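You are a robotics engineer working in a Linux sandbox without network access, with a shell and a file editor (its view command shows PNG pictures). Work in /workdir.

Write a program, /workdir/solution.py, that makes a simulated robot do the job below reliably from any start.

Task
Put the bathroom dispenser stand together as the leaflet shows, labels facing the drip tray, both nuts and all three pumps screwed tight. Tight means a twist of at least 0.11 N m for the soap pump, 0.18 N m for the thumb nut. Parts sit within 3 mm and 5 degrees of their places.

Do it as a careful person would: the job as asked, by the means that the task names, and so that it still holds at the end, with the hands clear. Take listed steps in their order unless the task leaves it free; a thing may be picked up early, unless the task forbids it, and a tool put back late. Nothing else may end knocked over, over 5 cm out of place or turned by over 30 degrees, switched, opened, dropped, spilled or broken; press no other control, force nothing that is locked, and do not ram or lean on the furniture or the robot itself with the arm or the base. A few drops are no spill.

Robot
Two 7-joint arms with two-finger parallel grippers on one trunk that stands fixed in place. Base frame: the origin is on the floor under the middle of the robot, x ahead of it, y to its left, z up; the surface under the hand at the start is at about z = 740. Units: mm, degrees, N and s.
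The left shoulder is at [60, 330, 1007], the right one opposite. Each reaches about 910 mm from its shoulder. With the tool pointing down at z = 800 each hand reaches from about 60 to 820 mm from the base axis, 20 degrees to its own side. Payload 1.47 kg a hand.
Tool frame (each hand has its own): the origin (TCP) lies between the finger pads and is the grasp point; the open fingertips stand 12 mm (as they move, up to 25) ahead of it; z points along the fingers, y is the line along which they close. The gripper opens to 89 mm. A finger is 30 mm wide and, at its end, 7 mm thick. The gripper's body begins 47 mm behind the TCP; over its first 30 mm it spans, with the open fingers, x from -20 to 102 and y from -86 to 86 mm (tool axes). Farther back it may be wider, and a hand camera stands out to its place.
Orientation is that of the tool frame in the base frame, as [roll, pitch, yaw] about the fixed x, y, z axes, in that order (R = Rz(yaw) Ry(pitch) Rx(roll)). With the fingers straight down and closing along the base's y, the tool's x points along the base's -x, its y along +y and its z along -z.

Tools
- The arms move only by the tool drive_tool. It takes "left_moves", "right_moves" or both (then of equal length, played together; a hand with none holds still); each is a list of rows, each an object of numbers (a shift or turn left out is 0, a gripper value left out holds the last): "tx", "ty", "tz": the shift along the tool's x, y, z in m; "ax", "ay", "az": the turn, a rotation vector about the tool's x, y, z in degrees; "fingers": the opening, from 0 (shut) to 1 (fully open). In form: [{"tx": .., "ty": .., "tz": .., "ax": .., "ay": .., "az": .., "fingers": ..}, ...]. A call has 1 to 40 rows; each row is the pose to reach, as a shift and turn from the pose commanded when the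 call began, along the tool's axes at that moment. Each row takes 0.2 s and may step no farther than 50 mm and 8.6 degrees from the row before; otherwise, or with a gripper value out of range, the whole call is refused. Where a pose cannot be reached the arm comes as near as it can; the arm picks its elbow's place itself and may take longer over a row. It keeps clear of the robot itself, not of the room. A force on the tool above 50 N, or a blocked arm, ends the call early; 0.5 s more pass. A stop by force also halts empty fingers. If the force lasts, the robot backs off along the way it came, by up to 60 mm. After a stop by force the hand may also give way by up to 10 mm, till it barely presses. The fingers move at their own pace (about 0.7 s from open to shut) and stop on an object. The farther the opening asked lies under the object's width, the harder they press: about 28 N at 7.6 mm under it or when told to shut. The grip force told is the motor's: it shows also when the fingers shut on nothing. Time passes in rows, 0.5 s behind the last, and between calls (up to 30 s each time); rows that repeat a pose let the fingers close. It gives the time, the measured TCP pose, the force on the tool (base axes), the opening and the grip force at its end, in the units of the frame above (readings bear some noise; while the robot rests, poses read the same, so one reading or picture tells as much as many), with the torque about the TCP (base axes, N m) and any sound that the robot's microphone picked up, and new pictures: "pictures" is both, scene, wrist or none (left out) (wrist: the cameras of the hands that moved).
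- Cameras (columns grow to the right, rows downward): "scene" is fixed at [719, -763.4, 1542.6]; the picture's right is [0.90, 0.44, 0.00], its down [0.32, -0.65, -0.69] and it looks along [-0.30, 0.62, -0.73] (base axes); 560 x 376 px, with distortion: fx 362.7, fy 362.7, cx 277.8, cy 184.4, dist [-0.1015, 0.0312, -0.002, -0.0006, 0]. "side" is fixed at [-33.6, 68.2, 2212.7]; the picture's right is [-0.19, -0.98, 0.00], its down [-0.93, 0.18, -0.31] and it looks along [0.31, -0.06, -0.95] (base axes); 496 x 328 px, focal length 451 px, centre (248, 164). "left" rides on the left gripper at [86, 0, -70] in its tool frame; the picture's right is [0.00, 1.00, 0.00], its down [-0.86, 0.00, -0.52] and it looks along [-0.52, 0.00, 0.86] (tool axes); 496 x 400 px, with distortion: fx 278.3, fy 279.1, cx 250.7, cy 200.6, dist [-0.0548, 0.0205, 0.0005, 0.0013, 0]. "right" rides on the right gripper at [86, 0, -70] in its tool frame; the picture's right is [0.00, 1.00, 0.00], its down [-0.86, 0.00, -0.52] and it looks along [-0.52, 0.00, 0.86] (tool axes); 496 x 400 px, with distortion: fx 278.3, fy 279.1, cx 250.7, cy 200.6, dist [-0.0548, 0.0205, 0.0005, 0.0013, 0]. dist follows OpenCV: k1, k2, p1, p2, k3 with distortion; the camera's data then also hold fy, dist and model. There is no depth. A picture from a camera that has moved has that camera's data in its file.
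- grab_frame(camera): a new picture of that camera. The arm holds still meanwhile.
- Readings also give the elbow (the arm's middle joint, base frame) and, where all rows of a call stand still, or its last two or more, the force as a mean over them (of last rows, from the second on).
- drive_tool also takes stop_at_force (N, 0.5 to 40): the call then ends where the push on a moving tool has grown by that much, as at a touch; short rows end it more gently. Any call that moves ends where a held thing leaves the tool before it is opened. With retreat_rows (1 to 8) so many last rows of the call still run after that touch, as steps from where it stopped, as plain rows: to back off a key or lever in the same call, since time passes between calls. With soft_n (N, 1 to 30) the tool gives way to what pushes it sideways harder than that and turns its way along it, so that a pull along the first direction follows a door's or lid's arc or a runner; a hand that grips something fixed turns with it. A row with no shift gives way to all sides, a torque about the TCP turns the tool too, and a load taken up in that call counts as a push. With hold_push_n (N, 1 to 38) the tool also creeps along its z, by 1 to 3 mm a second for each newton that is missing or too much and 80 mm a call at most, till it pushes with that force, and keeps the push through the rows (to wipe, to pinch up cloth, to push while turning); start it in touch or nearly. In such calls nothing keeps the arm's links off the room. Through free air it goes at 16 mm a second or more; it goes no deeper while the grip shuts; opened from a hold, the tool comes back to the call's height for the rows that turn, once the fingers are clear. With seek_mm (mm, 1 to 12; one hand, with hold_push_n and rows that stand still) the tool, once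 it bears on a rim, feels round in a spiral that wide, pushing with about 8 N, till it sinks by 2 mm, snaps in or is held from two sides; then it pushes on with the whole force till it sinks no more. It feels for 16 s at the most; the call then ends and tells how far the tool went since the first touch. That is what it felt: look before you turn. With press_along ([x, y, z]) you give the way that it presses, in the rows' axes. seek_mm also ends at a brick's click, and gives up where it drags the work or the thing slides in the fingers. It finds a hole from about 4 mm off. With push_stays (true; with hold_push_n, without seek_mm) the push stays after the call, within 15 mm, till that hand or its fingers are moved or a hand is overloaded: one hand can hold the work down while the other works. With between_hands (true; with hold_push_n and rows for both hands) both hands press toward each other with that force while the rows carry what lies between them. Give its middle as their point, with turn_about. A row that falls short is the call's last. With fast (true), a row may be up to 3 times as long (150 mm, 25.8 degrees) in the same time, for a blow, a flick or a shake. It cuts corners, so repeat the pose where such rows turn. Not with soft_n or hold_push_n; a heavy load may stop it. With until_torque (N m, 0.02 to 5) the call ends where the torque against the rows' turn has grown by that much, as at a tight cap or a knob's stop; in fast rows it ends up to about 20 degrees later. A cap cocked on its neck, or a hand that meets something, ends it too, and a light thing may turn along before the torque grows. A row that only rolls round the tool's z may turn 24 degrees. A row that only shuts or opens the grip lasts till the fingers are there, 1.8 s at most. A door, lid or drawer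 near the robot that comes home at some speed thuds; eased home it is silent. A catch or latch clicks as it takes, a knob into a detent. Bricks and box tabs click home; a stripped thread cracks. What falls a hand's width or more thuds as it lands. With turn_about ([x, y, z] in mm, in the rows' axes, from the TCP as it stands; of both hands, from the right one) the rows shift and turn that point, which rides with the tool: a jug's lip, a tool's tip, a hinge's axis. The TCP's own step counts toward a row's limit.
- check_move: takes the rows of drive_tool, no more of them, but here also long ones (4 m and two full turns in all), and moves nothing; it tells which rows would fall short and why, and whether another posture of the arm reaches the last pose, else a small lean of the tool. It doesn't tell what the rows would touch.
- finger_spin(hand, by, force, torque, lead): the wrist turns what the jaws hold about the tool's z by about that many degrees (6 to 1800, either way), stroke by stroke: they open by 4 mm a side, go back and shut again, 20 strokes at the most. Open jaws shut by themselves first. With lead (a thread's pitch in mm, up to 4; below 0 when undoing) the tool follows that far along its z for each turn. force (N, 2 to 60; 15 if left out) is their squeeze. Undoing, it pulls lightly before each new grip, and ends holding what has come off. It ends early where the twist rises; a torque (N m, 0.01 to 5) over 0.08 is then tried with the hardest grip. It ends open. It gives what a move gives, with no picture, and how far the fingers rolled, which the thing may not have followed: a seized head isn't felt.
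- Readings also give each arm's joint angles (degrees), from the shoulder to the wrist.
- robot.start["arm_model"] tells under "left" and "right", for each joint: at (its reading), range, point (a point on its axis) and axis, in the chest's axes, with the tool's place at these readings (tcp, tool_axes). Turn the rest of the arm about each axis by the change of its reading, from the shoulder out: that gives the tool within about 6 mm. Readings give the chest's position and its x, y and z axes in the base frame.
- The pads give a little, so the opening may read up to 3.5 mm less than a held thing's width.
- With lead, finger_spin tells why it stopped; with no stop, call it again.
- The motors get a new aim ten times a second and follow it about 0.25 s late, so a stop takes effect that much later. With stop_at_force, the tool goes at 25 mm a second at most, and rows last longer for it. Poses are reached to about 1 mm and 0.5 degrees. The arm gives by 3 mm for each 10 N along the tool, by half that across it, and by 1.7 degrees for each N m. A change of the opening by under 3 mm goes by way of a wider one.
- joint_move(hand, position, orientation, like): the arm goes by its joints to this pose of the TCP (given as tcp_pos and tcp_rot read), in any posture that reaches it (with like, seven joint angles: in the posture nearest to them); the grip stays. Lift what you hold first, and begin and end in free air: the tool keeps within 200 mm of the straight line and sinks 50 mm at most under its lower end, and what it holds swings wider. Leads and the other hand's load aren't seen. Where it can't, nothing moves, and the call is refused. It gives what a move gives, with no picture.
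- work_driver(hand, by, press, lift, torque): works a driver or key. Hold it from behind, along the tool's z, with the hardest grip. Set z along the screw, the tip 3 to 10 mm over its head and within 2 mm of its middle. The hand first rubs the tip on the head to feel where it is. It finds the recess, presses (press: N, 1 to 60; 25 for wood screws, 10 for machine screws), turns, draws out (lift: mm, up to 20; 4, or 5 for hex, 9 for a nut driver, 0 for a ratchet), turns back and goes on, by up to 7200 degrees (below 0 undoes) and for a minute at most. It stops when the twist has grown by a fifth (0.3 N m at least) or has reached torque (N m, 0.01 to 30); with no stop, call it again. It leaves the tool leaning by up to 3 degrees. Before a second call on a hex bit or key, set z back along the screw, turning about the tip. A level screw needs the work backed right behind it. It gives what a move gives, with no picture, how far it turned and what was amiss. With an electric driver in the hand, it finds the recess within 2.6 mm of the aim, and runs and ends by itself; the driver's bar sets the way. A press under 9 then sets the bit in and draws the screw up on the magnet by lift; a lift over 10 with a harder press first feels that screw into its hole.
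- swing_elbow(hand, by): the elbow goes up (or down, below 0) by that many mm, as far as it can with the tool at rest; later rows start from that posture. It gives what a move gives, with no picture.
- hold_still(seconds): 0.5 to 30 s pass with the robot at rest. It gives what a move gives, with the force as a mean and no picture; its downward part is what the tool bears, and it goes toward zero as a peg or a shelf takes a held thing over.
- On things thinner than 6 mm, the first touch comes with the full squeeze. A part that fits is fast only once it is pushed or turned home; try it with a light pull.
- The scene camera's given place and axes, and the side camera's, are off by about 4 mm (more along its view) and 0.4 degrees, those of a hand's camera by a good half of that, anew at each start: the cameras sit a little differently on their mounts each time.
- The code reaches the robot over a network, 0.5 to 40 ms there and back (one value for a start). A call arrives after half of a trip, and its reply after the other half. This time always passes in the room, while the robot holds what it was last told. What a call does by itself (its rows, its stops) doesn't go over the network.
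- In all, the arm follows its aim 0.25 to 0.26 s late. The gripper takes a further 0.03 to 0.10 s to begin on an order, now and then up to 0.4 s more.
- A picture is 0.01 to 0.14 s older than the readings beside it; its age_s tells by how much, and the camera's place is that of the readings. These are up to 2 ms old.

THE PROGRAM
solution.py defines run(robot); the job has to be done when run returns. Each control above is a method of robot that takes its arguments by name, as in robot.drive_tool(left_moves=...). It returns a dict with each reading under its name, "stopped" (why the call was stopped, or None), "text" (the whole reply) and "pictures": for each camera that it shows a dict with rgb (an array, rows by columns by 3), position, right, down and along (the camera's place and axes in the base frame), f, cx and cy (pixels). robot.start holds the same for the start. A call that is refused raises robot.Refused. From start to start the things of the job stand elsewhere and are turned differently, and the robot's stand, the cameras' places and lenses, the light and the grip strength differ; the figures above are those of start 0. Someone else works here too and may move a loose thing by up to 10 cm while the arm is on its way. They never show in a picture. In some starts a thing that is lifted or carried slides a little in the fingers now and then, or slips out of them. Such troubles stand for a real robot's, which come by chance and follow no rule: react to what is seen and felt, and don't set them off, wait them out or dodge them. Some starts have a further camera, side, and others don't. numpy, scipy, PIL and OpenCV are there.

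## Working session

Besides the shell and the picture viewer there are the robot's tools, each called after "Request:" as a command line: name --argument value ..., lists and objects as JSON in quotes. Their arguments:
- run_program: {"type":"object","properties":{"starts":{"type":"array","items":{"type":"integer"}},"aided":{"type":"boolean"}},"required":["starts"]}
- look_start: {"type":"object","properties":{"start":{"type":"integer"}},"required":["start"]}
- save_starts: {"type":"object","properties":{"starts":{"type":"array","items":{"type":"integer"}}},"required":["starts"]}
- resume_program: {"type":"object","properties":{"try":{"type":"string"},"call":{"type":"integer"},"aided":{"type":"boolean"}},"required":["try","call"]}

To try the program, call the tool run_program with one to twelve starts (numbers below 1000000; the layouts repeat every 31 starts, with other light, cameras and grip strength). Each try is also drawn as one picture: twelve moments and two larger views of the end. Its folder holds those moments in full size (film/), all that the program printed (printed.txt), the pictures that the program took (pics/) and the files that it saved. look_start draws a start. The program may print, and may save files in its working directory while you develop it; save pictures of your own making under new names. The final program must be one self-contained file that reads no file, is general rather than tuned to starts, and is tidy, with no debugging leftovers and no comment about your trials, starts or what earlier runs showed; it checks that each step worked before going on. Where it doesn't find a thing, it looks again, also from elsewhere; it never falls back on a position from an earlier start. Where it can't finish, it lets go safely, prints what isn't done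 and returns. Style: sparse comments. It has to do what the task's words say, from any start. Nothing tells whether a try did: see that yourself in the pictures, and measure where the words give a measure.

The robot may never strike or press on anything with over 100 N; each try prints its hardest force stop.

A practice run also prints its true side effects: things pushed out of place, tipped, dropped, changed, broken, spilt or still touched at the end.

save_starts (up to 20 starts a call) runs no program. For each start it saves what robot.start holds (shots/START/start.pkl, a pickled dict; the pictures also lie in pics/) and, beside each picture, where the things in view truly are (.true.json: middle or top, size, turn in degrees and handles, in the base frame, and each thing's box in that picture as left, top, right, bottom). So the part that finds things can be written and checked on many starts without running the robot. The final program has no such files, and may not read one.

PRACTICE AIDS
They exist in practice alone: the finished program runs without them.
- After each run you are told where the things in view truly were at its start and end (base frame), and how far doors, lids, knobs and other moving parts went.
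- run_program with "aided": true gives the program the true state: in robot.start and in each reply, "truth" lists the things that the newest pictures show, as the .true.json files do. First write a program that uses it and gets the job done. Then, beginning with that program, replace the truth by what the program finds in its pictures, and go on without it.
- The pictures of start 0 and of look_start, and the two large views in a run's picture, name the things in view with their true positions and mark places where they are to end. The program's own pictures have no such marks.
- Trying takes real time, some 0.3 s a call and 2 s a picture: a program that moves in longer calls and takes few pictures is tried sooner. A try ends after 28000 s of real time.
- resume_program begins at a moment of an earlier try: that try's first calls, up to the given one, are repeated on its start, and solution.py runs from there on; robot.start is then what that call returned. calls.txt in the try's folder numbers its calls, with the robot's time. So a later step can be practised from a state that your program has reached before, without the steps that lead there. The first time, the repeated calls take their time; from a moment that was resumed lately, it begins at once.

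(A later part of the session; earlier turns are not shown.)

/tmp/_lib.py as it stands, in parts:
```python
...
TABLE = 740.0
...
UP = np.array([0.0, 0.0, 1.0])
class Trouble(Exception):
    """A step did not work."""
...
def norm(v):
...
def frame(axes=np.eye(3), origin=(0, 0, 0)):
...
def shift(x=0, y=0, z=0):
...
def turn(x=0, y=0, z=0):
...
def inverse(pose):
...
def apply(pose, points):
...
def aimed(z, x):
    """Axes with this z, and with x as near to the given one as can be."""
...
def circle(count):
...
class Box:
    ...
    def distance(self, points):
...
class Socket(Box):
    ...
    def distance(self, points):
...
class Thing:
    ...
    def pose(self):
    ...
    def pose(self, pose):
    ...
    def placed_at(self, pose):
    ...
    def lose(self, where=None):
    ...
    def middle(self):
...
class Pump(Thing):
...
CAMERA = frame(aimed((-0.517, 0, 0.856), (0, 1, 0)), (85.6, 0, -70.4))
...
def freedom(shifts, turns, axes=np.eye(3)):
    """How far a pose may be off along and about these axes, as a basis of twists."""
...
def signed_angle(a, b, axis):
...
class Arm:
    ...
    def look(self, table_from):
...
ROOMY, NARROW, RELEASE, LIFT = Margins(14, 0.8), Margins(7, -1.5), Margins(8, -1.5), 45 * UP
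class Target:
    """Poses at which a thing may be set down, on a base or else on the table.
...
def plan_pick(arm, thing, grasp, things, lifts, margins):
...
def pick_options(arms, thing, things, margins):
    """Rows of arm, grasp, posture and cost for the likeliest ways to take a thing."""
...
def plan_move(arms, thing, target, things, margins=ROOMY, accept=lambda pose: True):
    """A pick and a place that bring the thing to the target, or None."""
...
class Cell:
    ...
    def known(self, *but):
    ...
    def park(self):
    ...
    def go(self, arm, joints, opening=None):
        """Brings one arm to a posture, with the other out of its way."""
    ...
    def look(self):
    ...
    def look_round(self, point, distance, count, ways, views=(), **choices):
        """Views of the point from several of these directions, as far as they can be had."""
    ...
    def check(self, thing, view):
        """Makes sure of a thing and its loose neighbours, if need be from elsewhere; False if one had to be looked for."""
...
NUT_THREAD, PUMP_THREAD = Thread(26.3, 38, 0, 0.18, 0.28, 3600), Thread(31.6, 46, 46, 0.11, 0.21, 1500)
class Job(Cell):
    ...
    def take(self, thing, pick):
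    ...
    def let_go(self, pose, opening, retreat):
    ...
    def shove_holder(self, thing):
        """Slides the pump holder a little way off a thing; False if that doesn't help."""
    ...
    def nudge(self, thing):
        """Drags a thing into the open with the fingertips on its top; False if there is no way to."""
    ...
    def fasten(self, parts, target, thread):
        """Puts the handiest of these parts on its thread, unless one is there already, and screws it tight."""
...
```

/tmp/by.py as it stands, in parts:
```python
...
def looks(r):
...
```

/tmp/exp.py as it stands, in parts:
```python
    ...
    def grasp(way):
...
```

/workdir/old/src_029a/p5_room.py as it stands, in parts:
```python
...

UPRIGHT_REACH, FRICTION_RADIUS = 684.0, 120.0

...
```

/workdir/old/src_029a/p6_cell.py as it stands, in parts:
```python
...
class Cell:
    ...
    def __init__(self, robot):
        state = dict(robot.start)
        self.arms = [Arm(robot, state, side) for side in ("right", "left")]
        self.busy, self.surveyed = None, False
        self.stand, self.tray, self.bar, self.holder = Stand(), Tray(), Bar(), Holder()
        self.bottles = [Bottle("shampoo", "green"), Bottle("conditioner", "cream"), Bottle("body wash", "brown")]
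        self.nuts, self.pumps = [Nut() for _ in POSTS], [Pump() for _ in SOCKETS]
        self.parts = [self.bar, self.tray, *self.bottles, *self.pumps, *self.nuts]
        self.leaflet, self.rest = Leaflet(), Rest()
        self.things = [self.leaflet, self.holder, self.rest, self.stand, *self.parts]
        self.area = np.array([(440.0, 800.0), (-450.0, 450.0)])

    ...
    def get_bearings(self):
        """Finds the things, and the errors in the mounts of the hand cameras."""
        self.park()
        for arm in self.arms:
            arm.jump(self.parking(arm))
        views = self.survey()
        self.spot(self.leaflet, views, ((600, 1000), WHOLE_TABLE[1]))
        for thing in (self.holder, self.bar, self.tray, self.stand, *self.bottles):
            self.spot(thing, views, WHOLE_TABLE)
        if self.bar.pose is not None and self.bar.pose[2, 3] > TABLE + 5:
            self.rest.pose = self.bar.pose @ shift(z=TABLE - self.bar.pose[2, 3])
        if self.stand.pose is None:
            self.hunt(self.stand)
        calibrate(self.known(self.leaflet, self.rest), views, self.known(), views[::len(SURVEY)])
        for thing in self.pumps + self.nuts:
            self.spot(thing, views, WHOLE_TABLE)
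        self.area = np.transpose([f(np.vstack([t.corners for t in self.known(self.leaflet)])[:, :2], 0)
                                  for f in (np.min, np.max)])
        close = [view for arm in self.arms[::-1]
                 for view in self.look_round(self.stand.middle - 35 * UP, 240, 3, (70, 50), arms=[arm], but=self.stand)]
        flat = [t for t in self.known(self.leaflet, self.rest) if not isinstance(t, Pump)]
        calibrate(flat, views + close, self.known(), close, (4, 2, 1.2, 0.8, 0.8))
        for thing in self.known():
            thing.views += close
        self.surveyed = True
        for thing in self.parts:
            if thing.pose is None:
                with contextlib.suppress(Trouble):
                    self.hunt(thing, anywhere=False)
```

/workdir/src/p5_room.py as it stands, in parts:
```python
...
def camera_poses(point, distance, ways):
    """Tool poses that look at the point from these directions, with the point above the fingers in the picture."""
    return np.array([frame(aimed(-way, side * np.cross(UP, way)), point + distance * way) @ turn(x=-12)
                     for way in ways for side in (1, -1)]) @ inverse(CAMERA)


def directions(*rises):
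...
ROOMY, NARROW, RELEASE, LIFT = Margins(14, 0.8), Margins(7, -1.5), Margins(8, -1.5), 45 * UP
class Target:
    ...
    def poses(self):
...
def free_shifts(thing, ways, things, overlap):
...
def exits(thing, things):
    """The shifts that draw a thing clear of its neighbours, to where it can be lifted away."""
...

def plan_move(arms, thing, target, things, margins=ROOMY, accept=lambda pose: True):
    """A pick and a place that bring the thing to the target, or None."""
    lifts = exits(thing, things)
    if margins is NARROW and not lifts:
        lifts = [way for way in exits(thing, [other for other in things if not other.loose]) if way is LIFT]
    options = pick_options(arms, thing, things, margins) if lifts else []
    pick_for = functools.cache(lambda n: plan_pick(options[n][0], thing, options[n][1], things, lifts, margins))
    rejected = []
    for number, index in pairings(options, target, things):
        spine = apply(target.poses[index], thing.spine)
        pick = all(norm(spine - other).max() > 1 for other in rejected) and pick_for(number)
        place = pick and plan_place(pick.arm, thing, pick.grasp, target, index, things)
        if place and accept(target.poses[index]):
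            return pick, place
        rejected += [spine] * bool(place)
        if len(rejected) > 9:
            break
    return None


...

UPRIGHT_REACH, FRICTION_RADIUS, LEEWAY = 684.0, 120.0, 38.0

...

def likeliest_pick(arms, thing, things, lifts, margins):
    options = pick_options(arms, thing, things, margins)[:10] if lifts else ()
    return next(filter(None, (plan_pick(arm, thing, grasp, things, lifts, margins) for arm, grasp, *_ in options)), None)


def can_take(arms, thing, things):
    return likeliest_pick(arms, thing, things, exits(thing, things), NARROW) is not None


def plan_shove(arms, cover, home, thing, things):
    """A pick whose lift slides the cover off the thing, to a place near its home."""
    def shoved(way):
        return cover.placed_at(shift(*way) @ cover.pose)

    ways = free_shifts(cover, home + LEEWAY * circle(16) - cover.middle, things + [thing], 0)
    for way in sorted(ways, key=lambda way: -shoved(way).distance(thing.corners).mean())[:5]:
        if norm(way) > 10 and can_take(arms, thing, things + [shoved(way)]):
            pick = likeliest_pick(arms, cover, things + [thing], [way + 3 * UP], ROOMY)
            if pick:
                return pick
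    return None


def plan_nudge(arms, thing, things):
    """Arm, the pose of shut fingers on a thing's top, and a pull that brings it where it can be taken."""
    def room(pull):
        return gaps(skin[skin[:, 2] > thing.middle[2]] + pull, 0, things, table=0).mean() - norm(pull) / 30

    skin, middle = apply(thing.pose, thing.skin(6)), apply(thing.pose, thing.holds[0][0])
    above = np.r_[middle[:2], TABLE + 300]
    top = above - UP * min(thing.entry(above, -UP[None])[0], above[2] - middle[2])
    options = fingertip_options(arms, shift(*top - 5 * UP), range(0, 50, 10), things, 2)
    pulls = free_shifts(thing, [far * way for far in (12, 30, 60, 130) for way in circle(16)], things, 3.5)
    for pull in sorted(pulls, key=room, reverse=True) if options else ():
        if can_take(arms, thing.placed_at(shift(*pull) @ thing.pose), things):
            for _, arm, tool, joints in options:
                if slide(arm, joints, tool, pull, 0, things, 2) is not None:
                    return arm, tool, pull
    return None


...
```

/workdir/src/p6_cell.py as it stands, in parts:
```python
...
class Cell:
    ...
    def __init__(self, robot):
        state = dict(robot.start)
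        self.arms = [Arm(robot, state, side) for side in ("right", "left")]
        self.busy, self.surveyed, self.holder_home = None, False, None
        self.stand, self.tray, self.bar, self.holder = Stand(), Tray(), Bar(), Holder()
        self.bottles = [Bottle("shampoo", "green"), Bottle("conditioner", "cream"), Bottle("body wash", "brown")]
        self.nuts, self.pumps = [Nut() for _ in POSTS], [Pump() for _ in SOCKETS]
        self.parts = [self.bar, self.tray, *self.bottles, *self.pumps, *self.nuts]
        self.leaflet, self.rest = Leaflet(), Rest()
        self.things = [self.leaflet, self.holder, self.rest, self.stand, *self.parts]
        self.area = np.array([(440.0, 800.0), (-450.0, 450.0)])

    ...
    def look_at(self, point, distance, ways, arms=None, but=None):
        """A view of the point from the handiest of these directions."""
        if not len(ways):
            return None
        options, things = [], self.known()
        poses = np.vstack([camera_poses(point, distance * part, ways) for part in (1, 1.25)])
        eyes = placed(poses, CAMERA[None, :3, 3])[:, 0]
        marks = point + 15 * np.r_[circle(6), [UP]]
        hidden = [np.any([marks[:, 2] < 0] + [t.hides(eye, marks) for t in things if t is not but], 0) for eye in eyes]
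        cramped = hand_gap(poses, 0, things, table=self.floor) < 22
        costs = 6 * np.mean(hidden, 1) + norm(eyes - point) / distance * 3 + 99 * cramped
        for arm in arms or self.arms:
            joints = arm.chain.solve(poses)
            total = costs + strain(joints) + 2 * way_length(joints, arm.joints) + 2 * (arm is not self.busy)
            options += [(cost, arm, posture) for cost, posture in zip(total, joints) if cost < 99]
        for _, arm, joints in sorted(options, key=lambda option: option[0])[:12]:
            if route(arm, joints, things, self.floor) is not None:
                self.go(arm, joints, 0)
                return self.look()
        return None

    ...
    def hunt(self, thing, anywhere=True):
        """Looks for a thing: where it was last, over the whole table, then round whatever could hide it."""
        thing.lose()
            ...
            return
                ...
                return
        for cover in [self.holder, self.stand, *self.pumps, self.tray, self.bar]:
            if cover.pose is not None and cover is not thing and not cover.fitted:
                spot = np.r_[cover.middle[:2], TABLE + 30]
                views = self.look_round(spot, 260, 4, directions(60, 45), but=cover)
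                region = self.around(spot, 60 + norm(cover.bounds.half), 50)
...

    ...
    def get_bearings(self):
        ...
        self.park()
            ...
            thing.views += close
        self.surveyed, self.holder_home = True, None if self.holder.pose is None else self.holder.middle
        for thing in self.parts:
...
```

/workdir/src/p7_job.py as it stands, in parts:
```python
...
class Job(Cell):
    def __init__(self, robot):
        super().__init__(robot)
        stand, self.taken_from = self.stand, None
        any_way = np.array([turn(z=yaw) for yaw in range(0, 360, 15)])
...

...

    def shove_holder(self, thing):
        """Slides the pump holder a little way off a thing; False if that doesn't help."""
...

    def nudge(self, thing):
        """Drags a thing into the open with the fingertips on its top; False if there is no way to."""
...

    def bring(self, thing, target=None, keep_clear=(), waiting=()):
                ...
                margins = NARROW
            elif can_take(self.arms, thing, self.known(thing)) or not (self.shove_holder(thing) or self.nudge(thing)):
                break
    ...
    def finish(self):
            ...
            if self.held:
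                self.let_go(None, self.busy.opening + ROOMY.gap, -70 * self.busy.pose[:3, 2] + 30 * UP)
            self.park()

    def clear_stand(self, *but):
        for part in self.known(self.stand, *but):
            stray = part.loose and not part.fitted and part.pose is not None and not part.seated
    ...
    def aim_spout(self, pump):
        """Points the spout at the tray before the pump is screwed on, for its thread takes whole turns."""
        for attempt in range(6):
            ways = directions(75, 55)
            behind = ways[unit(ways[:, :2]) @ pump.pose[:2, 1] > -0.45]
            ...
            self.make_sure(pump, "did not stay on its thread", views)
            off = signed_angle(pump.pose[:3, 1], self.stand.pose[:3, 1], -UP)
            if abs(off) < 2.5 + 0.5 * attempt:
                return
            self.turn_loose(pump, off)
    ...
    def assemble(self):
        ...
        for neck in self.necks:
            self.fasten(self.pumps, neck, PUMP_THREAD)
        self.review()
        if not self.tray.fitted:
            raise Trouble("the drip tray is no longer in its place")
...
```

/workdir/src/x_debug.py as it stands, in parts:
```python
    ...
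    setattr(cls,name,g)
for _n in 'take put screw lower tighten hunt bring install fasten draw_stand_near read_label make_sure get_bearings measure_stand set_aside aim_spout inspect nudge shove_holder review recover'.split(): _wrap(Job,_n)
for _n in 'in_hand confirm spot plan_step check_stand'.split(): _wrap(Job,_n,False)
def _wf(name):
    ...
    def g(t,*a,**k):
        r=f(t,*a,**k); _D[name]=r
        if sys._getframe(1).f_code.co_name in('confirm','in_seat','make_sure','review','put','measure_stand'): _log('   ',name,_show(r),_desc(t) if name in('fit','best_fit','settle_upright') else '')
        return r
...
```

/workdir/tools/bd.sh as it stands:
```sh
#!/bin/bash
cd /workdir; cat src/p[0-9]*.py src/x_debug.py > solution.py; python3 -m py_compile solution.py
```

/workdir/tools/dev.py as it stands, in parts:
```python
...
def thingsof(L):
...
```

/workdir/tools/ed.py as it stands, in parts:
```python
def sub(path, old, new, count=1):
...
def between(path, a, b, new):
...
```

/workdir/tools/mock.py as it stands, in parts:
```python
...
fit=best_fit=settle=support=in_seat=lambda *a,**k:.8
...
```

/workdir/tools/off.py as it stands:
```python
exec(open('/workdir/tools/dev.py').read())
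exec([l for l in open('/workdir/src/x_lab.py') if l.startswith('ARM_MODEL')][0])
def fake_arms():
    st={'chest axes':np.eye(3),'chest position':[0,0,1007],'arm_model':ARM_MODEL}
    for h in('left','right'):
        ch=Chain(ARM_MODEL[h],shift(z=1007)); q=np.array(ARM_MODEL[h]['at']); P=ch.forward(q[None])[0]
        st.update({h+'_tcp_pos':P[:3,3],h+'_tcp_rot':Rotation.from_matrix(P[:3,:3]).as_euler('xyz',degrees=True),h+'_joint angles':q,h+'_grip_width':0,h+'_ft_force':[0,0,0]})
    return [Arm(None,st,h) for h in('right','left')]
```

```bash
cd /workdir; cp -r src old/src_033; cat tools/ed.py; cat > /tmp/e.py <<'E'
exec(open('/workdir/tools/ed.py').read())
sub(p5,'''    """Tool poses that look at the point from these directions, with the point above the fingers in the picture."""
    return np.array([frame(aimed(-way, side * np.cross(UP, way)), point + distance * way) @ turn(x=-12)
                     for way in ways for side in (1, -1)]) @ inverse(CAMERA)
''','''    """Tool poses that look at the point from these directions, with the point above the fingers in the picture."""
    return np.array([frame(aimed(-way, np.cross(UP, way)), point + distance * way) @ turn(z=roll) @ turn(x=-12)
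                     for way in ways for roll in range(0, 360, 90)]) @ inverse(CAMERA)
''')
sub(p6,'''        costs = 6 * np.mean(hidden, 1) + norm(eyes - point) / distance * 3 + 99 * cramped
''','''        sideways = np.abs(poses[:, 2, 1]) > 0.05
        costs = 6 * np.mean(hidden, 1) + norm(eyes - point) / distance * 3 + 2.5 * sideways + 99 * cramped
''')
sub(p6,'''        for cover in [self.holder,''','''        ways = np.vstack([directions(60, 45), [way for way in directions(78) if way[0] > 0.01]])
        for cover in [self.holder,''')
sub(p6,"self.look_round(spot, 260, 4, directions(60, 45), but=cover)","self.look_round(spot, 260, 4, ways, but=cover)")
sub(p6,"self.busy, self.surveyed, self.holder_home = None, False, None","self.busy, self.surveyed = None, False")
sub(p6,"self.surveyed, self.holder_home = True, None if self.holder.pose is None else self.holder.middle","self.surveyed = True")
sub(p7,"stand, self.taken_from = self.stand, None","stand, self.taken_from, self.holder_home = self.stand, None, None")
sub(p5,"UPRIGHT_REACH, FRICTION_RADIUS, LEEWAY = 684.0, 120.0, 38.0","UPRIGHT_REACH, FRICTION_RADIUS = 684.0, 120.0")
between(p5,"def plan_shove(","def plan_nudge(",'''def shoves(arms, cover, thing, things, area):
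    """The shifts that take the cover well off the thing, first those after which the thing can be taken."""
    def shoved(way):
        return cover.placed_at(shift(*way) @ cover.pose)

    def gain(way):
        return np.mean(shoved(way).distance(thing.corners) - cover.distance(thing.corners))

    ways = [far * way for far in (40, 70, 100) for way in circle(16)]
    ways = [way for way in free_shifts(cover, free_shifts(cover, ways, things, 0), [thing], 4) if gain(way) > 15
            and np.all(np.abs((cover.middle + way)[:2] - area.mean(1)) < np.ptp(area, axis=1) / 2)]
    ways = sorted(ways, key=gain, reverse=True)[:12]
    return sorted(ways, key=lambda way: not can_take(arms, thing, things + [shoved(way)]))


''')
between(p7,"    def shove_holder(","    def nudge(",'''    def slide_holder(self, ways):
        """Slides the pump holder by the first of these shifts that a hand can make; False if there is none."""
        holder, things = self.holder, self.known(self.holder)
        pick = next(filter(None, (likeliest_pick(self.arms, holder, things, [way + 3 * UP], ROOMY) for way in ways)), None)
        if pick:
            opening, goal = pick.grasp.width + pick.margins.gap, shift(*pick.lift[:2]) @ holder.pose
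            self.holder_home = holder.middle if self.holder_home is None else self.holder_home
            self.go(pick.arm, pick.joints, opening)
            self.take(holder, pick)
            self.let_go(goal, opening, pick.approach)
            self.check(holder, self.look())
        return bool(pick)

    def uncover(self, thing):
        """Slides the pump holder off a thing; False if it isn't in the way, or can't be moved."""
        holder = self.holder
        moved = (holder.pose is not None and holder.distance(thing.corners).min() < 45
                 and self.slide_holder(shoves(self.arms, holder, thing, self.known(holder, thing), self.area)))
        if moved:
            thing.lose()
        return moved

    def return_holder(self):
        for _ in range(3):
            if self.holder_home is None or self.holder.pose is None or norm(self.holder_home - self.holder.middle) < 20:
                return
            ways = np.outer((1, 0.8, 0.6), self.holder_home - self.holder.middle)
            self.slide_holder(free_shifts(self.holder, ways, self.known(self.holder), 0))
        raise Trouble("the pump holder is not back in its place")

''')
sub(p7,"self.shove_holder(thing) or","self.uncover(thing) or")
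sub(p7,'''            self.fasten(self.pumps, neck, PUMP_THREAD)
''','''            self.fasten(self.pumps, neck, PUMP_THREAD)
        self.return_holder()
''')
sub(p7,'''-70 * self.busy.pose[:3, 2] + 30 * UP)
            self.park()
''','''-70 * self.busy.pose[:3, 2] + 30 * UP)
            self.return_holder()
        with contextlib.suppress(Trouble):
            self.park()
''')
sub('/workdir/src/x_debug.py',"nudge shove_holder","nudge uncover slide_holder turn_loose")
E
python3 /tmp/e.py; grep -n "def shoves" -B3 -A20 src/p5_room.py | tail -12; export OMP_NUM_THREADS=1 OPENBLAS_NUM_THREADS=1; cat > /tmp/b.py <<'E'
exec(open('/workdir/tools/off.py').read())
Ls=looks('034_start169'); T=known(thingsof(Ls[max(Ls)])); arms=fake_arms()
P=max((t for t in T if isinstance(t,Pump)),key=lambda t:t.middle[0]); H=T[1]
base=P.pose
best=min((base@turn(z=r) for r in range(0,360,3)),key=lambda p:norm(apply(p,P.bounds.mid)-[817,-112,762]))
area=np.array([(400,827),(-470,520)])
T=[t for t in T if not t.loose or t is P]
P.pose=best; rest=[t for t in T if t not in(P,H)]
t0=time.time(); W=shoves(arms,H,P,rest,area); print(np.round(W),time.time()-t0)
H.pose=shift(*W[0])@H.pose
for c in ((805,-97),(820,-90),(835,-85)):
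  for az in (100,115,130):
    for sd in Pump.set_downs:
        p=sd; p=turn(z=az-np.degrees(np.arctan2(p[1,2],p[0,2])))@p; p=shift(*c,TABLE)@p; P.pose=p
        o=rest+[H]; pk=likeliest_pick(arms,P,o,exits(P,o),NARROW); n=None if pk else plan_nudge(arms,P,o)
        print(c,az,apply(p,70*UP).round(),pk and (pk.arm.side,pk.grasp.width),n and n[2].round())
E
python3 /tmp/b.py
```

```text
def sub(path, old, new, count=1):
    path='/workdir/'+path if not path.startswith('/') else path
    s=open(path).read()
    assert old in s, (path, old[:70])
    open(path,'w').write(s.replace(old,new,count))
def between(path, a, b, new):
    path='/workdir/'+path
    s=open(path).read(); i=s.index(a); j=s.index(b,i) if b else len(s)
    open(path,'w').write(s[:i]+new+s[j:])
p1,p2,p3,p4,p5,p6,p7=['src/'+n+'.py' for n in 'p1_geometry p2_parts p3_fit p4_arm p5_room p6_cell p7_job'.split()]
367-    ways = [way for way in free_shifts(cover, free_shifts(cover, ways, things, 0), [thing], 4) if gain(way) > 15
368-            and np.all(np.abs((cover.middle + way)[:2] - area.mean(1)) < np.ptp(area, axis=1) / 2)]
369-    ways = sorted(ways, key=gain, reverse=True)[:12]
370-    return sorted(ways, key=lambda way: not can_take(arms, thing, things + [shoved(way)]))
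371-
372-
373-def plan_nudge(arms, thing, things):
374-    """Arm, the pose of shut fingers on a thing's top, and a pull that brings it where it can be taken."""
375-    def room(pull):
376-        return gaps(skin[skin[:, 2] > thing.middle[2]] + pull, 0, things, table=0).mean() - norm(pull) / 30
377-
378-    skin, middle = apply(thing.pose, thing.skin(6)), apply(thing.pose, thing.holds[0][0])
[[-71. -71.   0.]
 [-38. -92.   0.]
 [-70.   0.   0.]
 [-65. -27.   0.]
 [-65.  27.   0.]
 [-49. -49.   0.]
 [-27. -65.   0.]
 [-37. -15.   0.]
 [-28. -28.   0.]
 [-49.  49.   0.]
 [-40.   0.   0.]
 [-37.  15.   0.]] 4.159072399139404
(805, -97) 100 [805. -97. 756.] ('right', 31.6) None
(805, -97) 100 [805. -97. 756.] ('right', 31.6) None
(805, -97) 115 [805. -97. 756.] ('right', 31.6) None
(805, -97) 115 [805. -97. 756.] ('right', 31.6) None
(805, -97) 130 [805. -97. 756.] ('right', 31.6) None
(805, -97) 130 [805. -97. 756.] ('right', 31.6) None
(820, -90) 100 [820. -90. 756.] ('right', 31.6) None
(820, -90) 100 [820. -90. 756.] ('right', 31.6) None
(820, -90) 115 [820. -90. 756.] ('right', 31.6) None
(820, -90) 115 [820. -90. 756.] ('right', 31.6) None
(820, -90) 130 [820. -90. 756.] ('right', 31.6) None
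(820, -90) 130 [820. -90. 756.] ('right', 31.6) None
(835, -85) 100 [835. -85. 756.] ('right', 31.6) None
(835, -85) 100 [835. -85. 756.] ('right', 31.6) None
(835, -85) 115 [835. -85. 756.] ('right', 31.6) None
(835, -85) 115 [835. -85. 756.] ('right', 31.6) None
(835, -85) 130 [835. -85. 756.] ('right', 31.6) None
(835, -85) 130 [835. -85. 756.] ('right', 31.6) None
```

```bash
cd /workdir; cat tools/catch.py; export OMP_NUM_THREADS=1; python3 tools/catch.py 2>&1 | tail -50
```

```text
import sys,re,glob
import numpy as np
rows=[]
for f in sorted(glob.glob('/workdir/runs/03*/log.txt')+glob.glob('/workdir/runs/02[6-9]*/log.txt')):
    L=open(f).read().split('\n'); mode=None
    for l in L:
        l=re.sub(' +',' ',l); t=re.search(r'true \[[^]]*\] (\S+) (\S+)',l)
        if re.search(r'\d aim_spout',l): mode='aim'; row=''; n=l.split()[0]
        if '= aim_spout' in l and t: aimed=float(t[1]); mode='screw'; row+=' ||'; k=0; tilt=t[2]
        if mode=='screw' and '= make_sure soap' in l and t:
            rows.append(((float(t[1])-aimed+180)%360-180,f.split('/')[-2][:3]+'_'+f.split('start')[1].split('/')[0],n,tilt,row)); mode=None
        if '!!' in l: mode=None
        m=re.search(r'drive\d+ \[([^]]*)\](.*)@\[([^]]*)\].*F\[([^]]*)\] T\[([^]]*)\] w(\S+)',l)
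        if mode and m:
            tw=list(map(float,m[1].split())); z=float(m[3].split()[2])-887; F=[float(x) for x in m[4].split()]
            if 30<float(m[6])<34 and z<25:
                if mode=='aim':
                    if 'seek' in m[2]: row+=f' seek{z:.1f}'
                    elif tw[2]==-5: row+=f' up{F[2]:.0f}'
                    elif 'stopped' in l: row+=f' t{z:.1f}'
                    elif not any(tw): row+=f' g{z:.1f}'
                    elif tw[5] and tw[5]!=-25: row+=f' R{tw[5]:.0f}'
                elif k<2: row+=f' g{z:.1f} F{F[2]:.0f}' if not tw[5] else f' R{tw[5]:.0f} z{z:.1f}'; k+=1
for r in sorted(rows): print(*r)
0.0 030_41 647 0  g0.9 up-2 R-8 R0 t1.0 || g0.0 F0 R206 z-1.8
0.0 030_41 818 0  g0.1 up1 R158 R0 t-0.5 g0.6 up-1 R34 R-0 R-0 t0.5 || g-0.2 F0 R202 z-1.8
0.0 030_74 1125 0  g0.5 up-2 R115 t0.2 || g0.4 F1 R228 z-1.5
0.0 031_128 512 0  g3.0 up-5 R143 t3.2 seek2.7 || g-0.5 F0 R200 z-2.3
0.0 031_128 590 0  g0.3 up-4 R125 t0.5 || g0.5 F-1 R263 z-1.5
0.0 031_128 692 0  g-0.3 up-1 R128 t-0.3 || g0.1 F0 R261 z-2.1
0.0 031_135 749 0  g0.5 up-7 R39 t0.4 || g1.2 F0 R113 z0.4
0.0 031_139 332 0  g-0.6 up-1 R90 t-0.6 || g0.2 F-0 R279 z-2.1
0.0 031_139 431 0  g0.3 up-2 R40 t0.5 || g0.9 F1 R284 z-1.6
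0.0 031_144 325 0  g0.6 up-2 R-64 t0.7 || g0.9 F-0 R241 z-1.3
0.0 031_149 615 0  g-0.6 up-2 R42 R0 t-0.4 || g0.8 F0 R125 z0.0
0.0 031_149 706 0  g-0.1 up-0 R30 R0 t-0.1 || g2.5 F2 R119 z1.8
0.0 032_155 430 0  g-1.1 up-2 R-48 t-1.1 || g0.6 F1 R230 z-1.3
0.0 032_155 514 0  g0.3 up0 R-47 t0.7 || g-0.2 F-0 R230 z-2.1
0.0 032_158 349 0  g0.7 up-5 R-96 R-0 R0 t0.8 || g0.8 F-0 R167 z-0.6
0.0 032_158 548 0  g0.1 up-2 R10 t0.2 || g-0.7 F-0 R119 z-1.7
0.0 032_160 389 0  g0.4 up-2 R179 t0.6 || g0.5 F1 R197 z-1.2
0.0 032_160 473 0  g0.4 up0 R-50 t0.2 || g0.8 F-0 R192 z-0.9
0.0 032_160 554 0  g0.2 up-3 R-18 R-0 t0.0 || g0.9 F0 R187 z-0.4
0.0 032_164 578 0  g-0.1 up0 R-52 t-0.1 || g0.1 F0 R197 z-1.5
0.0 032_165 408 0  g0.6 up-6 R-85 R-0 t0.6 || g-0.5 F-0 R199 z-2.2
0.0 032_165 493 0  g0.6 up-6 R177 R0 t0.7 || g-1.0 F0 R193 z-2.5
0.0 032_165 575 0  g3.2 up-1 R-3 t3.1 seek3.2 || g0.3 F1 R188 z-1.3
0.0 032_168 355 0  g-0.3 up-0 R54 R-0 R0 t-0.4 || g0.6 F-0 R231 z-1.3
0.0 032_172 406 0  g-0.3 up0 R-63 t-0.5 || g0.0 F0 R254 z-2.0
0.0 032_172 486 0  g0.7 up-2 R-57 t0.7 || g0.4 F-0 R257 z-1.5
0.0 033_169 433 0  g0.5 up-6 R-96 t0.5 || g0.0 F-1 R160 z-1.5
0.0 033_173 696 0  g0.1 up-2 R191 t-0.1 g0.1 up-1 R32 R-0 t0.1 || g0.3 F2 R183 z-1.5
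0.0 033_173 823 0  g0.2 up-5 R145 t0.3 || g0.8 F-1 R189 z-0.8
0.0 033_177 448 0  g0.2 up-1 R-82 t0.2 || g-0.6 F-1 R232 z-2.0
0.0 033_177 614 0  g-0.1 up-2 R-95 R-1 t0.0 || g2.7 F1 R232 z0.9
0.0 033_179 347 0  g-0.4 up-4 R-65 t-0.2 || g-0.3 F0 R259 z-2.5
0.0 033_182 442 0  g-0.1 up-5 R-33 R-0 R0 t-0.1 || g-0.6 F0 R206 z-2.4
0.0 033_182 549 0  g0.0 up-0 g5.3 R113 t0.1 || g0.8 F0 R206 z-0.7
0.0 033_184 331 0  g0.1 up-0 R139 t0.2 g0.5 up-2 R90 t0.8 || g-0.1 F0 R116 z-0.9
0.0 033_185 383 0  g-0.4 up0 R82 t-0.2 || g0.9 F-0 R267 z-1.2
0.0 033_185 467 0  g-0.3 up-1 R-66 t-0.7 || g0.3 F0 R198 z-1.2
0.0 033_192 365 0  g-0.1 up0 R-78 t0.0 || g1.0 F-0 R119 z-0.2
1.0 031_131 479 0  g-0.4 up0 R-62 R-0 R0 t-0.4 || g0.3 F0 R238 z-1.7
1.0 031_131 587 0  g0.6 up-7 R-78 R-0 t0.7 || g0.7 F2 R236 z-1.3
1.0 031_140 514 0  g0.6 up-4 R36 t0.6 g0.4 up-2 R13 t0.5 || g-0.3 F0 R130 z-1.2
1.0 033_169 530 0  g0.6 up-6 R-30 t0.6 g0.8 up-2 R98 R0 t0.9 g-0.4 up-7 R98 R0 t-0.3 || g-0.2 F0 R286 z-2.8
1.0 033_177 529 0  g0.1 up-5 R-106 t0.2 || g-0.1 F1 R233 z-2.1
1.0 033_184 444 0  g0.5 up0 R43 t0.3 || g0.6 F-1 R124 z-0.4
1.0 033_185 550 0  g0.1 up-6 R143 R0 t0.2 || g0.3 F0 R259 z-1.8
1.0 033_192 463 0  g0.5 up0 R-105 t0.2 g0.6 up-0 R21 t0.8 || g-0.5 F0 R113 z-1.3
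3.0 032_155 599 0  g0.2 up-2 R-95 t0.1 || g0.4 F-0 R229 z-1.5
7.0 028_94 759 0  g-0.2 R-115 t-0.2 g1.2 t2.0 R-20 t1.2 g0.0 t0.7 R-13 t0.3 g0.3 R-14 || g-0.2 F0 R130 z-1.3
16.0 028_121 562 0  g0.4 R-15 t0.3 g0.7 t1.6 R17 g0.4 || g0.1 F1 R122 z-0.9
133.0 028_121 335 0  g0.4 R117 g0.2 t1.0 R20 t0.3 g0.1 R-9 || g1.1 F0 R169 z-0.3
```

```bash
cd /workdir; export OMP_NUM_THREADS=1 OPENBLAS_NUM_THREADS=1; cat > /tmp/e.py <<'E'
exec(open('/workdir/tools/ed.py').read())
sub(p7,'''        """Points the spout at the tray before the pump is screwed on, for its thread takes whole turns."""
        for attempt in range(6):
''','''        """Points the spout over the label before the pump is screwed on, for its thread takes whole turns."""
        bottle = pump.target.base
        for attempt in range(6):
''')
sub(p7,'''            off = signed_angle(pump.pose[:3, 1], self.stand.pose[:3, 1], -UP)
            if abs(off) < 2.5 + 0.5 * attempt:
''','''            in_play = bottle.placed_at(bottle.target.poses[0])
            fit(in_play, views, self.known(bottle), freedom((1, 1, 0), (0, 0, 3)), (3, 1.5, 1))
            off = signed_angle(pump.pose[:3, 1], in_play.pose[:3, 1], -UP)
            if abs(off) < 2.5 + 0.3 * attempt:
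''')
sub('/workdir/src/x_debug.py',"'put','measure_stand')","'put','measure_stand','aim_spout')")
E
python3 /tmp/e.py; tools/bd.sh; (timeout 500 python3 tools/mock.py 12 3 > /tmp/m1.txt 2>&1 &  timeout 500 python3 tools/mock.py 14 21 > /tmp/m2.txt 2>&1; wait); cat /tmp/m1.txt /tmp/m2.txt
```

```text
   IK jump [nan nan nan nan nan nan nan] [12. 65.  0. 30.  0. 85. 87.]
12 cpu36 t1012 c479 p93 drag[-100,80]0l10x-67 drag[-60,-140]0l10x68 tray:r0 sham:l15 cond:l0 wash:l0 bar:l0 nut:l0 nut:r15* nut:r0 pump:r53>60 hold:r6x pump:r27*>32 pump:l27>75 pump:r57>45 hold:r0x hold:r6x
3 cpu19 t918 c432 p80 tray:r0 sham:l0 cond:l0 wash:l0 bar:l0 nut:l0 nut:r15* nut:r0 pump:l67w4*>67 pump:l42>60 pump:l27>75 pump:r30>60
14 cpu20 t900 c424 p81 tray:r0x sham:l0 cond:l0 wash:l0 bar:l0 nut:l30* nut:l0 nut:r0 pump:r27*>18 pump:r12>90 pump:l27>75 pump:r19>60
21 cpu28 t952 c446 p86 drag[-40,-140]1r10x67 pump:r4*>4 drag[-40,-140]0r10x67 tray:r0 sham:l0 cond:l0 wash:l15 bar:l0 nut:r0 nut:r0 pump:l12>90 pump:r29*>29 pump:r27>75 pump:r49>45
```

```bash
cd /workdir; export OMP_NUM_THREADS=1 OPENBLAS_NUM_THREADS=1; cat > /tmp/e.py <<'E'
exec(open('/workdir/tools/ed.py').read())
sub(p5,'''margins=ROOMY, accept=lambda pose: True):
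    """A pick and a place that bring the thing to the target, or None."""
    lifts = exits(thing, things)
''','''margins=ROOMY, accept=lambda pose: True, lifts=None):
    """A pick and a place that bring the thing to the target, or None."""
    lifts = lifts or exits(thing, things)
''')
between(p5,"def likeliest_pick(","def shoves(",'''def can_take(arms, thing, things):
    lifts = exits(thing, things)
    options = pick_options(arms, thing, things, NARROW)[:10] if lifts else ()
    return any(plan_pick(arm, thing, grasp, things, lifts, NARROW) for arm, grasp, *_ in options)


''')
between(p7,"        pick = next(filter(None, (likeliest_pick","    def uncover(",'''        for way in ways:
            move = plan_move(self.arms, holder, Target([shift(*way) @ holder.pose]), things, lifts=[way + 3 * UP])
            if move:
                pick, place = move
                self.holder_home = holder.middle if self.holder_home is None else self.holder_home
                self.go(pick.arm, pick.joints, pick.grasp.width + pick.margins.gap)
                self.take(holder, pick)
                self.let_go(place.target.poses[0], pick.grasp.width + RELEASE.gap, place.retreat)
                self.check(holder, self.look())
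                return True
        return False

''')
E
python3 /tmp/e.py; tools/bd.sh; (timeout 500 python3 tools/mock.py 12 > /tmp/m1.txt 2>&1 &  timeout 500 python3 tools/mock.py 43 > /tmp/m2.txt 2>&1; wait); cat /tmp/m1.txt /tmp/m2.txt
```

```text
12 cpu39 t1001 c472 p92 drag[-100,80]0l10x-67 drag[-60,-140]0l10x68 tray:r0 sham:l15 cond:l0 wash:l0 bar:l0 nut:l0 nut:r15* nut:r0 pump:r53>60 hold:r6x pump:r27*>32 pump:l27>75 pump:r57>45 hold:r6x
43 cpu37 t976 c459 p90 drag[-100,80]0l10x-67 drag[-60,-140]0l10x68 tray:r0 sham:l15 cond:l0 wash:l0 bar:l0 nut:l0 nut:r15* nut:r0 pump:r57>45 hold:r6x pump:r27*>32 pump:l27>75 pump:r27>75 hold:r6x
```

Request:
run_program --starts '[169,198,176,178,181]' --aided true

```text
start 169: the program ran to its end; ended at 1144 s after 702 calls; force stops 0; side effects: none; picture: runs/035_start169/film.png
truly, at the start (base frame, mm): dispenser stand middle [609.0, 32.0, 803.0], turned -96.0 degrees; shampoo bottle middle [504.0, 263.0, 798.0], turned -117.0 degrees; conditioner bottle middle [577.0, 492.0, 798.0], turned 74.0 degrees; body wash bottle middle [458.0, 82.0, 798.0], turned -149.0 degrees; lock bar middle [669.0, 351.0, 757.0], turned -100.0 degrees; drip tray middle [665.0, -410.0, 748.0], turned -35.0 degrees; soap pump middle [552.0, -211.0, 758.0], turned -40.0 degrees; soap pump middle [817.0, -112.0, 762.0], turned -152.0 degrees; soap pump middle [681.0, -405.0, 751.0], turned -20.0 degrees; thumb nut middle [784.0, 23.0, 749.0], turned 26.0 degrees; thumb nut middle [435.0, -38.0, 749.0], turned -119.0 degrees
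truly, at the end (base frame, mm): dispenser stand middle [609.0, 32.0, 803.0], turned -96.0 degrees; shampoo bottle middle [638.0, 100.0, 810.0], turned -96.0 degrees; conditioner bottle middle [631.0, 30.0, 810.0], turned -96.0 degrees; body wash bottle middle [623.0, -40.0, 810.0], turned -97.0 degrees; lock bar middle [631.0, 30.0, 851.0], turned -96.0 degrees; drip tray middle [578.0, 35.0, 760.0], turned 84.0 degrees; soap pump middle [621.0, 31.0, 845.0], turned -98.0 degrees; soap pump middle [628.0, 101.0, 845.0], turned -98.0 degrees; soap pump middle [613.0, -39.0, 845.0], turned -97.0 degrees; thumb nut middle [643.0, 155.0, 863.0], turned -31.0 degrees; thumb nut middle [617.0, -96.0, 863.0], turned 180.0 degrees
the pump holder is not back in its place
the pump holder is not back in its place
the pump holder is not back in its place
the pump holder is not back in its place
g0:102 i40:63 i78:42 i106:33 i127:26 i144:27 f162:151 f253:161 f362:236 f503:132 f594:120 r676:17 r685:15 r693:13 t1144 cpu124 mem590

start 198: the program ran to its end; ended at 1127 s after 685 calls; force stops 0; side effects: none; picture: runs/035_start198/film.png
truly, at the start (base frame, mm): dispenser stand middle [691.0, 92.0, 803.0], turned -31.0 degrees; shampoo bottle middle [795.0, 267.0, 798.0], turned 162.0 degrees; conditioner bottle middle [638.0, 444.0, 798.0], turned -82.0 degrees; body wash bottle middle [614.0, 300.0, 798.0], turned -136.0 degrees; lock bar middle [726.0, 430.0, 757.0], turned -92.0 degrees; drip tray middle [616.0, -201.0, 748.0], turned 71.0 degrees; soap pump middle [677.0, -321.0, 771.0], turned 65.0 degrees; soap pump middle [738.0, -347.0, 758.0], turned -155.0 degrees; soap pump middle [876.0, -208.0, 758.0], turned -23.0 degrees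; thumb nut middle [463.0, 56.0, 749.0], turned -55.0 degrees; thumb nut middle [653.0, -69.0, 749.0], turned -7.0 degrees
truly, at the end (base frame, mm): dispenser stand middle [581.0, 186.0, 803.0], turned -21.0 degrees; shampoo bottle middle [524.0, 231.0, 810.0], turned -21.0 degrees; conditioner bottle middle [589.0, 207.0, 810.0], turned -21.0 degrees; body wash bottle middle [655.0, 182.0, 810.0], turned -21.0 degrees; lock bar middle [589.0, 207.0, 851.0], turned 159.0 degrees; drip tray middle [571.0, 158.0, 760.0], turned 159.0 degrees; soap pump middle [586.0, 197.0, 845.0], turned -22.0 degrees; soap pump middle [652.0, 172.0, 845.0], turned -18.0 degrees; soap pump middle [521.0, 221.0, 845.0], turned -20.0 degrees; thumb nut middle [472.0, 252.0, 863.0], turned -40.0 degrees; thumb nut middle [707.0, 162.0, 863.0], turned 41.0 degrees
g0:85 d32:67 i71:33 i91:43 i116:29 i136:37 i162:30 f183:125 f264:171 f369:169 f470:156 f573:134 t1127 cpu103 mem564

start 176: the program ran to its end; ended at 1196 s after 773 calls; force stops 0; side effects: none; picture: runs/035_start176/film.png
truly, at the start (base frame, mm): dispenser stand middle [616.0, 2.0, 803.0], turned -18.0 degrees; shampoo bottle middle [586.0, 232.0, 798.0], turned -172.0 degrees; conditioner bottle middle [487.0, 326.0, 798.0], turned 170.0 degrees; body wash bottle middle [559.0, 395.0, 798.0], turned 61.0 degrees; lock bar middle [753.0, 274.0, 757.0], turned -101.0 degrees; drip tray middle [512.0, -423.0, 748.0], turned 88.0 degrees; soap pump middle [641.0, -132.0, 758.0], turned 43.0 degrees; soap pump middle [870.0, -259.0, 758.0], turned -72.0 degrees; soap pump middle [546.0, -416.0, 761.0], turned 150.0 degrees; thumb nut middle [634.0, -321.0, 749.0], turned 76.0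 degrees; thumb nut middle [583.0, -280.0, 749.0], turned -143.0 degrees
truly, at the end (base frame, mm): dispenser stand middle [584.0, -86.0, 803.0], turned -52.0 degrees; shampoo bottle middle [558.0, -18.0, 810.0], turned -52.0 degrees; conditioner bottle middle [602.0, -71.0, 810.0], turned -52.0 degrees; body wash bottle middle [645.0, -127.0, 810.0], turned -52.0 degrees; lock bar middle [602.0, -72.0, 851.0], turned -52.0 degrees; drip tray middle [560.0, -104.0, 760.0], turned 129.0 degrees; soap pump middle [550.0, -25.0, 845.0], turned -52.0 degrees; soap pump middle [594.0, -77.0, 845.0], turned -52.0 degrees; soap pump middle [637.0, -133.0, 845.0], turned -54.0 degrees; thumb nut middle [680.0, -171.0, 863.0], turned 92.0 degrees; thumb nut middle [523.0, 27.0, 863.0], turned -157.0 degrees
g0:87 d34:65 i67:35 i94:44 i122:35 i145:36 i168:32 f193:134 f273:163 f386:162 f508:185 f627:204 t1196 cpu110 mem582

start 178: the program ran to its end; ended at 1115 s after 654 calls; force stops 0; side effects: none; picture: runs/035_start178/film.png
truly, at the start (base frame, mm): dispenser stand middle [525.0, 14.0, 803.0], turned -175.0 degrees; shampoo bottle middle [466.0, 134.0, 798.0], turned -17.0 degrees; conditioner bottle middle [540.0, 226.0, 798.0], turned -29.0 degrees; body wash bottle middle [447.0, -150.0, 798.0], turned 114.0 degrees; lock bar middle [619.0, 256.0, 757.0], turned -89.0 degrees; drip tray middle [481.0, -365.0, 748.0], turned -5.0 degrees; soap pump middle [396.0, -209.0, 754.0], turned -33.0 degrees; soap pump middle [707.0, -93.0, 758.0], turned 123.0 degrees; soap pump middle [601.0, -102.0, 752.0], turned 99.0 degrees; thumb nut middle [376.0, -199.0, 749.0], turned -14.0 degrees; thumb nut middle [671.0, -91.0, 749.0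], turned -159.0 degrees; bar rest middle [619.0, 256.0, 747.0], turned -89.0 degrees; pump holder middle [632.0, -360.0, 779.0], turned -90.0 degrees
truly, at the end (base frame, mm): dispenser stand middle [525.0, 14.0, 803.0], turned -175.0 degrees; shampoo bottle middle [597.0, -2.0, 810.0], turned -175.0 degrees; conditioner bottle middle [528.0, -7.0, 810.0], turned -175.0 degrees; body wash bottle middle [458.0, -14.0, 811.0], turned -174.0 degrees; lock bar middle [527.0, -6.0, 851.0], turned -175.0 degrees; drip tray middle [523.0, 45.0, 760.0], turned 5.0 degrees; soap pump middle [457.0, -4.0, 845.0], turned -174.0 degrees; soap pump middle [527.0, 3.0, 845.0], turned -175.0 degrees; soap pump middle [596.0, 8.0, 845.0], turned -173.0 degrees; thumb nut middle [401.0, -19.0, 863.0], turned -1.0 degrees; thumb nut middle [652.0, 4.0, 863.0], turned -179.0 degrees
the drip tray slipped out
the conditioner slipped out
g0:120 i47:15 r53:20 i67:37 i85:34 i109:27 r125:27 i145:59 i174:26 i192:40 f215:175 f315:118 f392:138 f475:136 f564:124 t1115 cpu127 mem609

start 181: the program ran to its end; ended at 1096 s after 669 calls; force stops 0; side effects: none; picture: runs/035_start181/film.png
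truly, at the start (base frame, mm): dispenser stand middle [570.0, 75.0, 803.0], turned 96.0 degrees; shampoo bottle middle [453.0, 337.0, 798.0], turned -167.0 degrees; conditioner bottle middle [484.0, 269.0, 798.0], turned 170.0 degrees; body wash bottle middle [519.0, 508.0, 798.0], turned -93.0 degrees; lock bar middle [607.0, 415.0, 757.0], turned -91.0 degrees; drip tray middle [441.0, -269.0, 748.0], turned -106.0 degrees; soap pump middle [752.0, -334.0, 752.0], turned 139.0 degrees; soap pump middle [557.0, -219.0, 758.0], turned -91.0 degrees; soap pump middle [779.0, -90.0, 758.0], turned -178.0 degrees; thumb nut middle [743.0, 137.0, 749.0], turned -129.0 degrees; thumb nut middle [717.0, -91.0, 749.0], turned -172.0 degrees; bar rest middle [607.0, 415.0, 747.0], turned -91.0 degrees
truly, at the end (base frame, mm): dispenser stand middle [570.0, 75.0, 803.0], turned 96.0 degrees; shampoo bottle middle [555.0, 3.0, 810.0], turned 95.0 degrees; conditioner bottle middle [548.0, 73.0, 810.0], turned 95.0 degrees; body wash bottle middle [541.0, 143.0, 810.0], turned 96.0 degrees; lock bar middle [549.0, 72.0, 851.0], turned -84.0 degrees; drip tray middle [600.0, 78.0, 760.0], turned -84.0 degrees; soap pump middle [551.0, 144.0, 845.0], turned 95.0 degrees; soap pump middle [565.0, 4.0, 845.0], turned 96.0 degrees; soap pump middle [558.0, 74.0, 845.0], turned 95.0 degrees; thumb nut middle [535.0, 198.0, 863.0], turned -86.0 degrees; thumb nut middle [561.0, -52.0, 863.0], turned 141.0 degrees
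the lock bar slipped out
the lock bar slipped out
g0:90 i36:31 i54:46 i82:38 i111:37 i134:14 r141:28 i160:21 r167:29 i186:44 f211:163 f312:159 f413:125 f494:123 f580:128 t1096 cpu114 mem568
```

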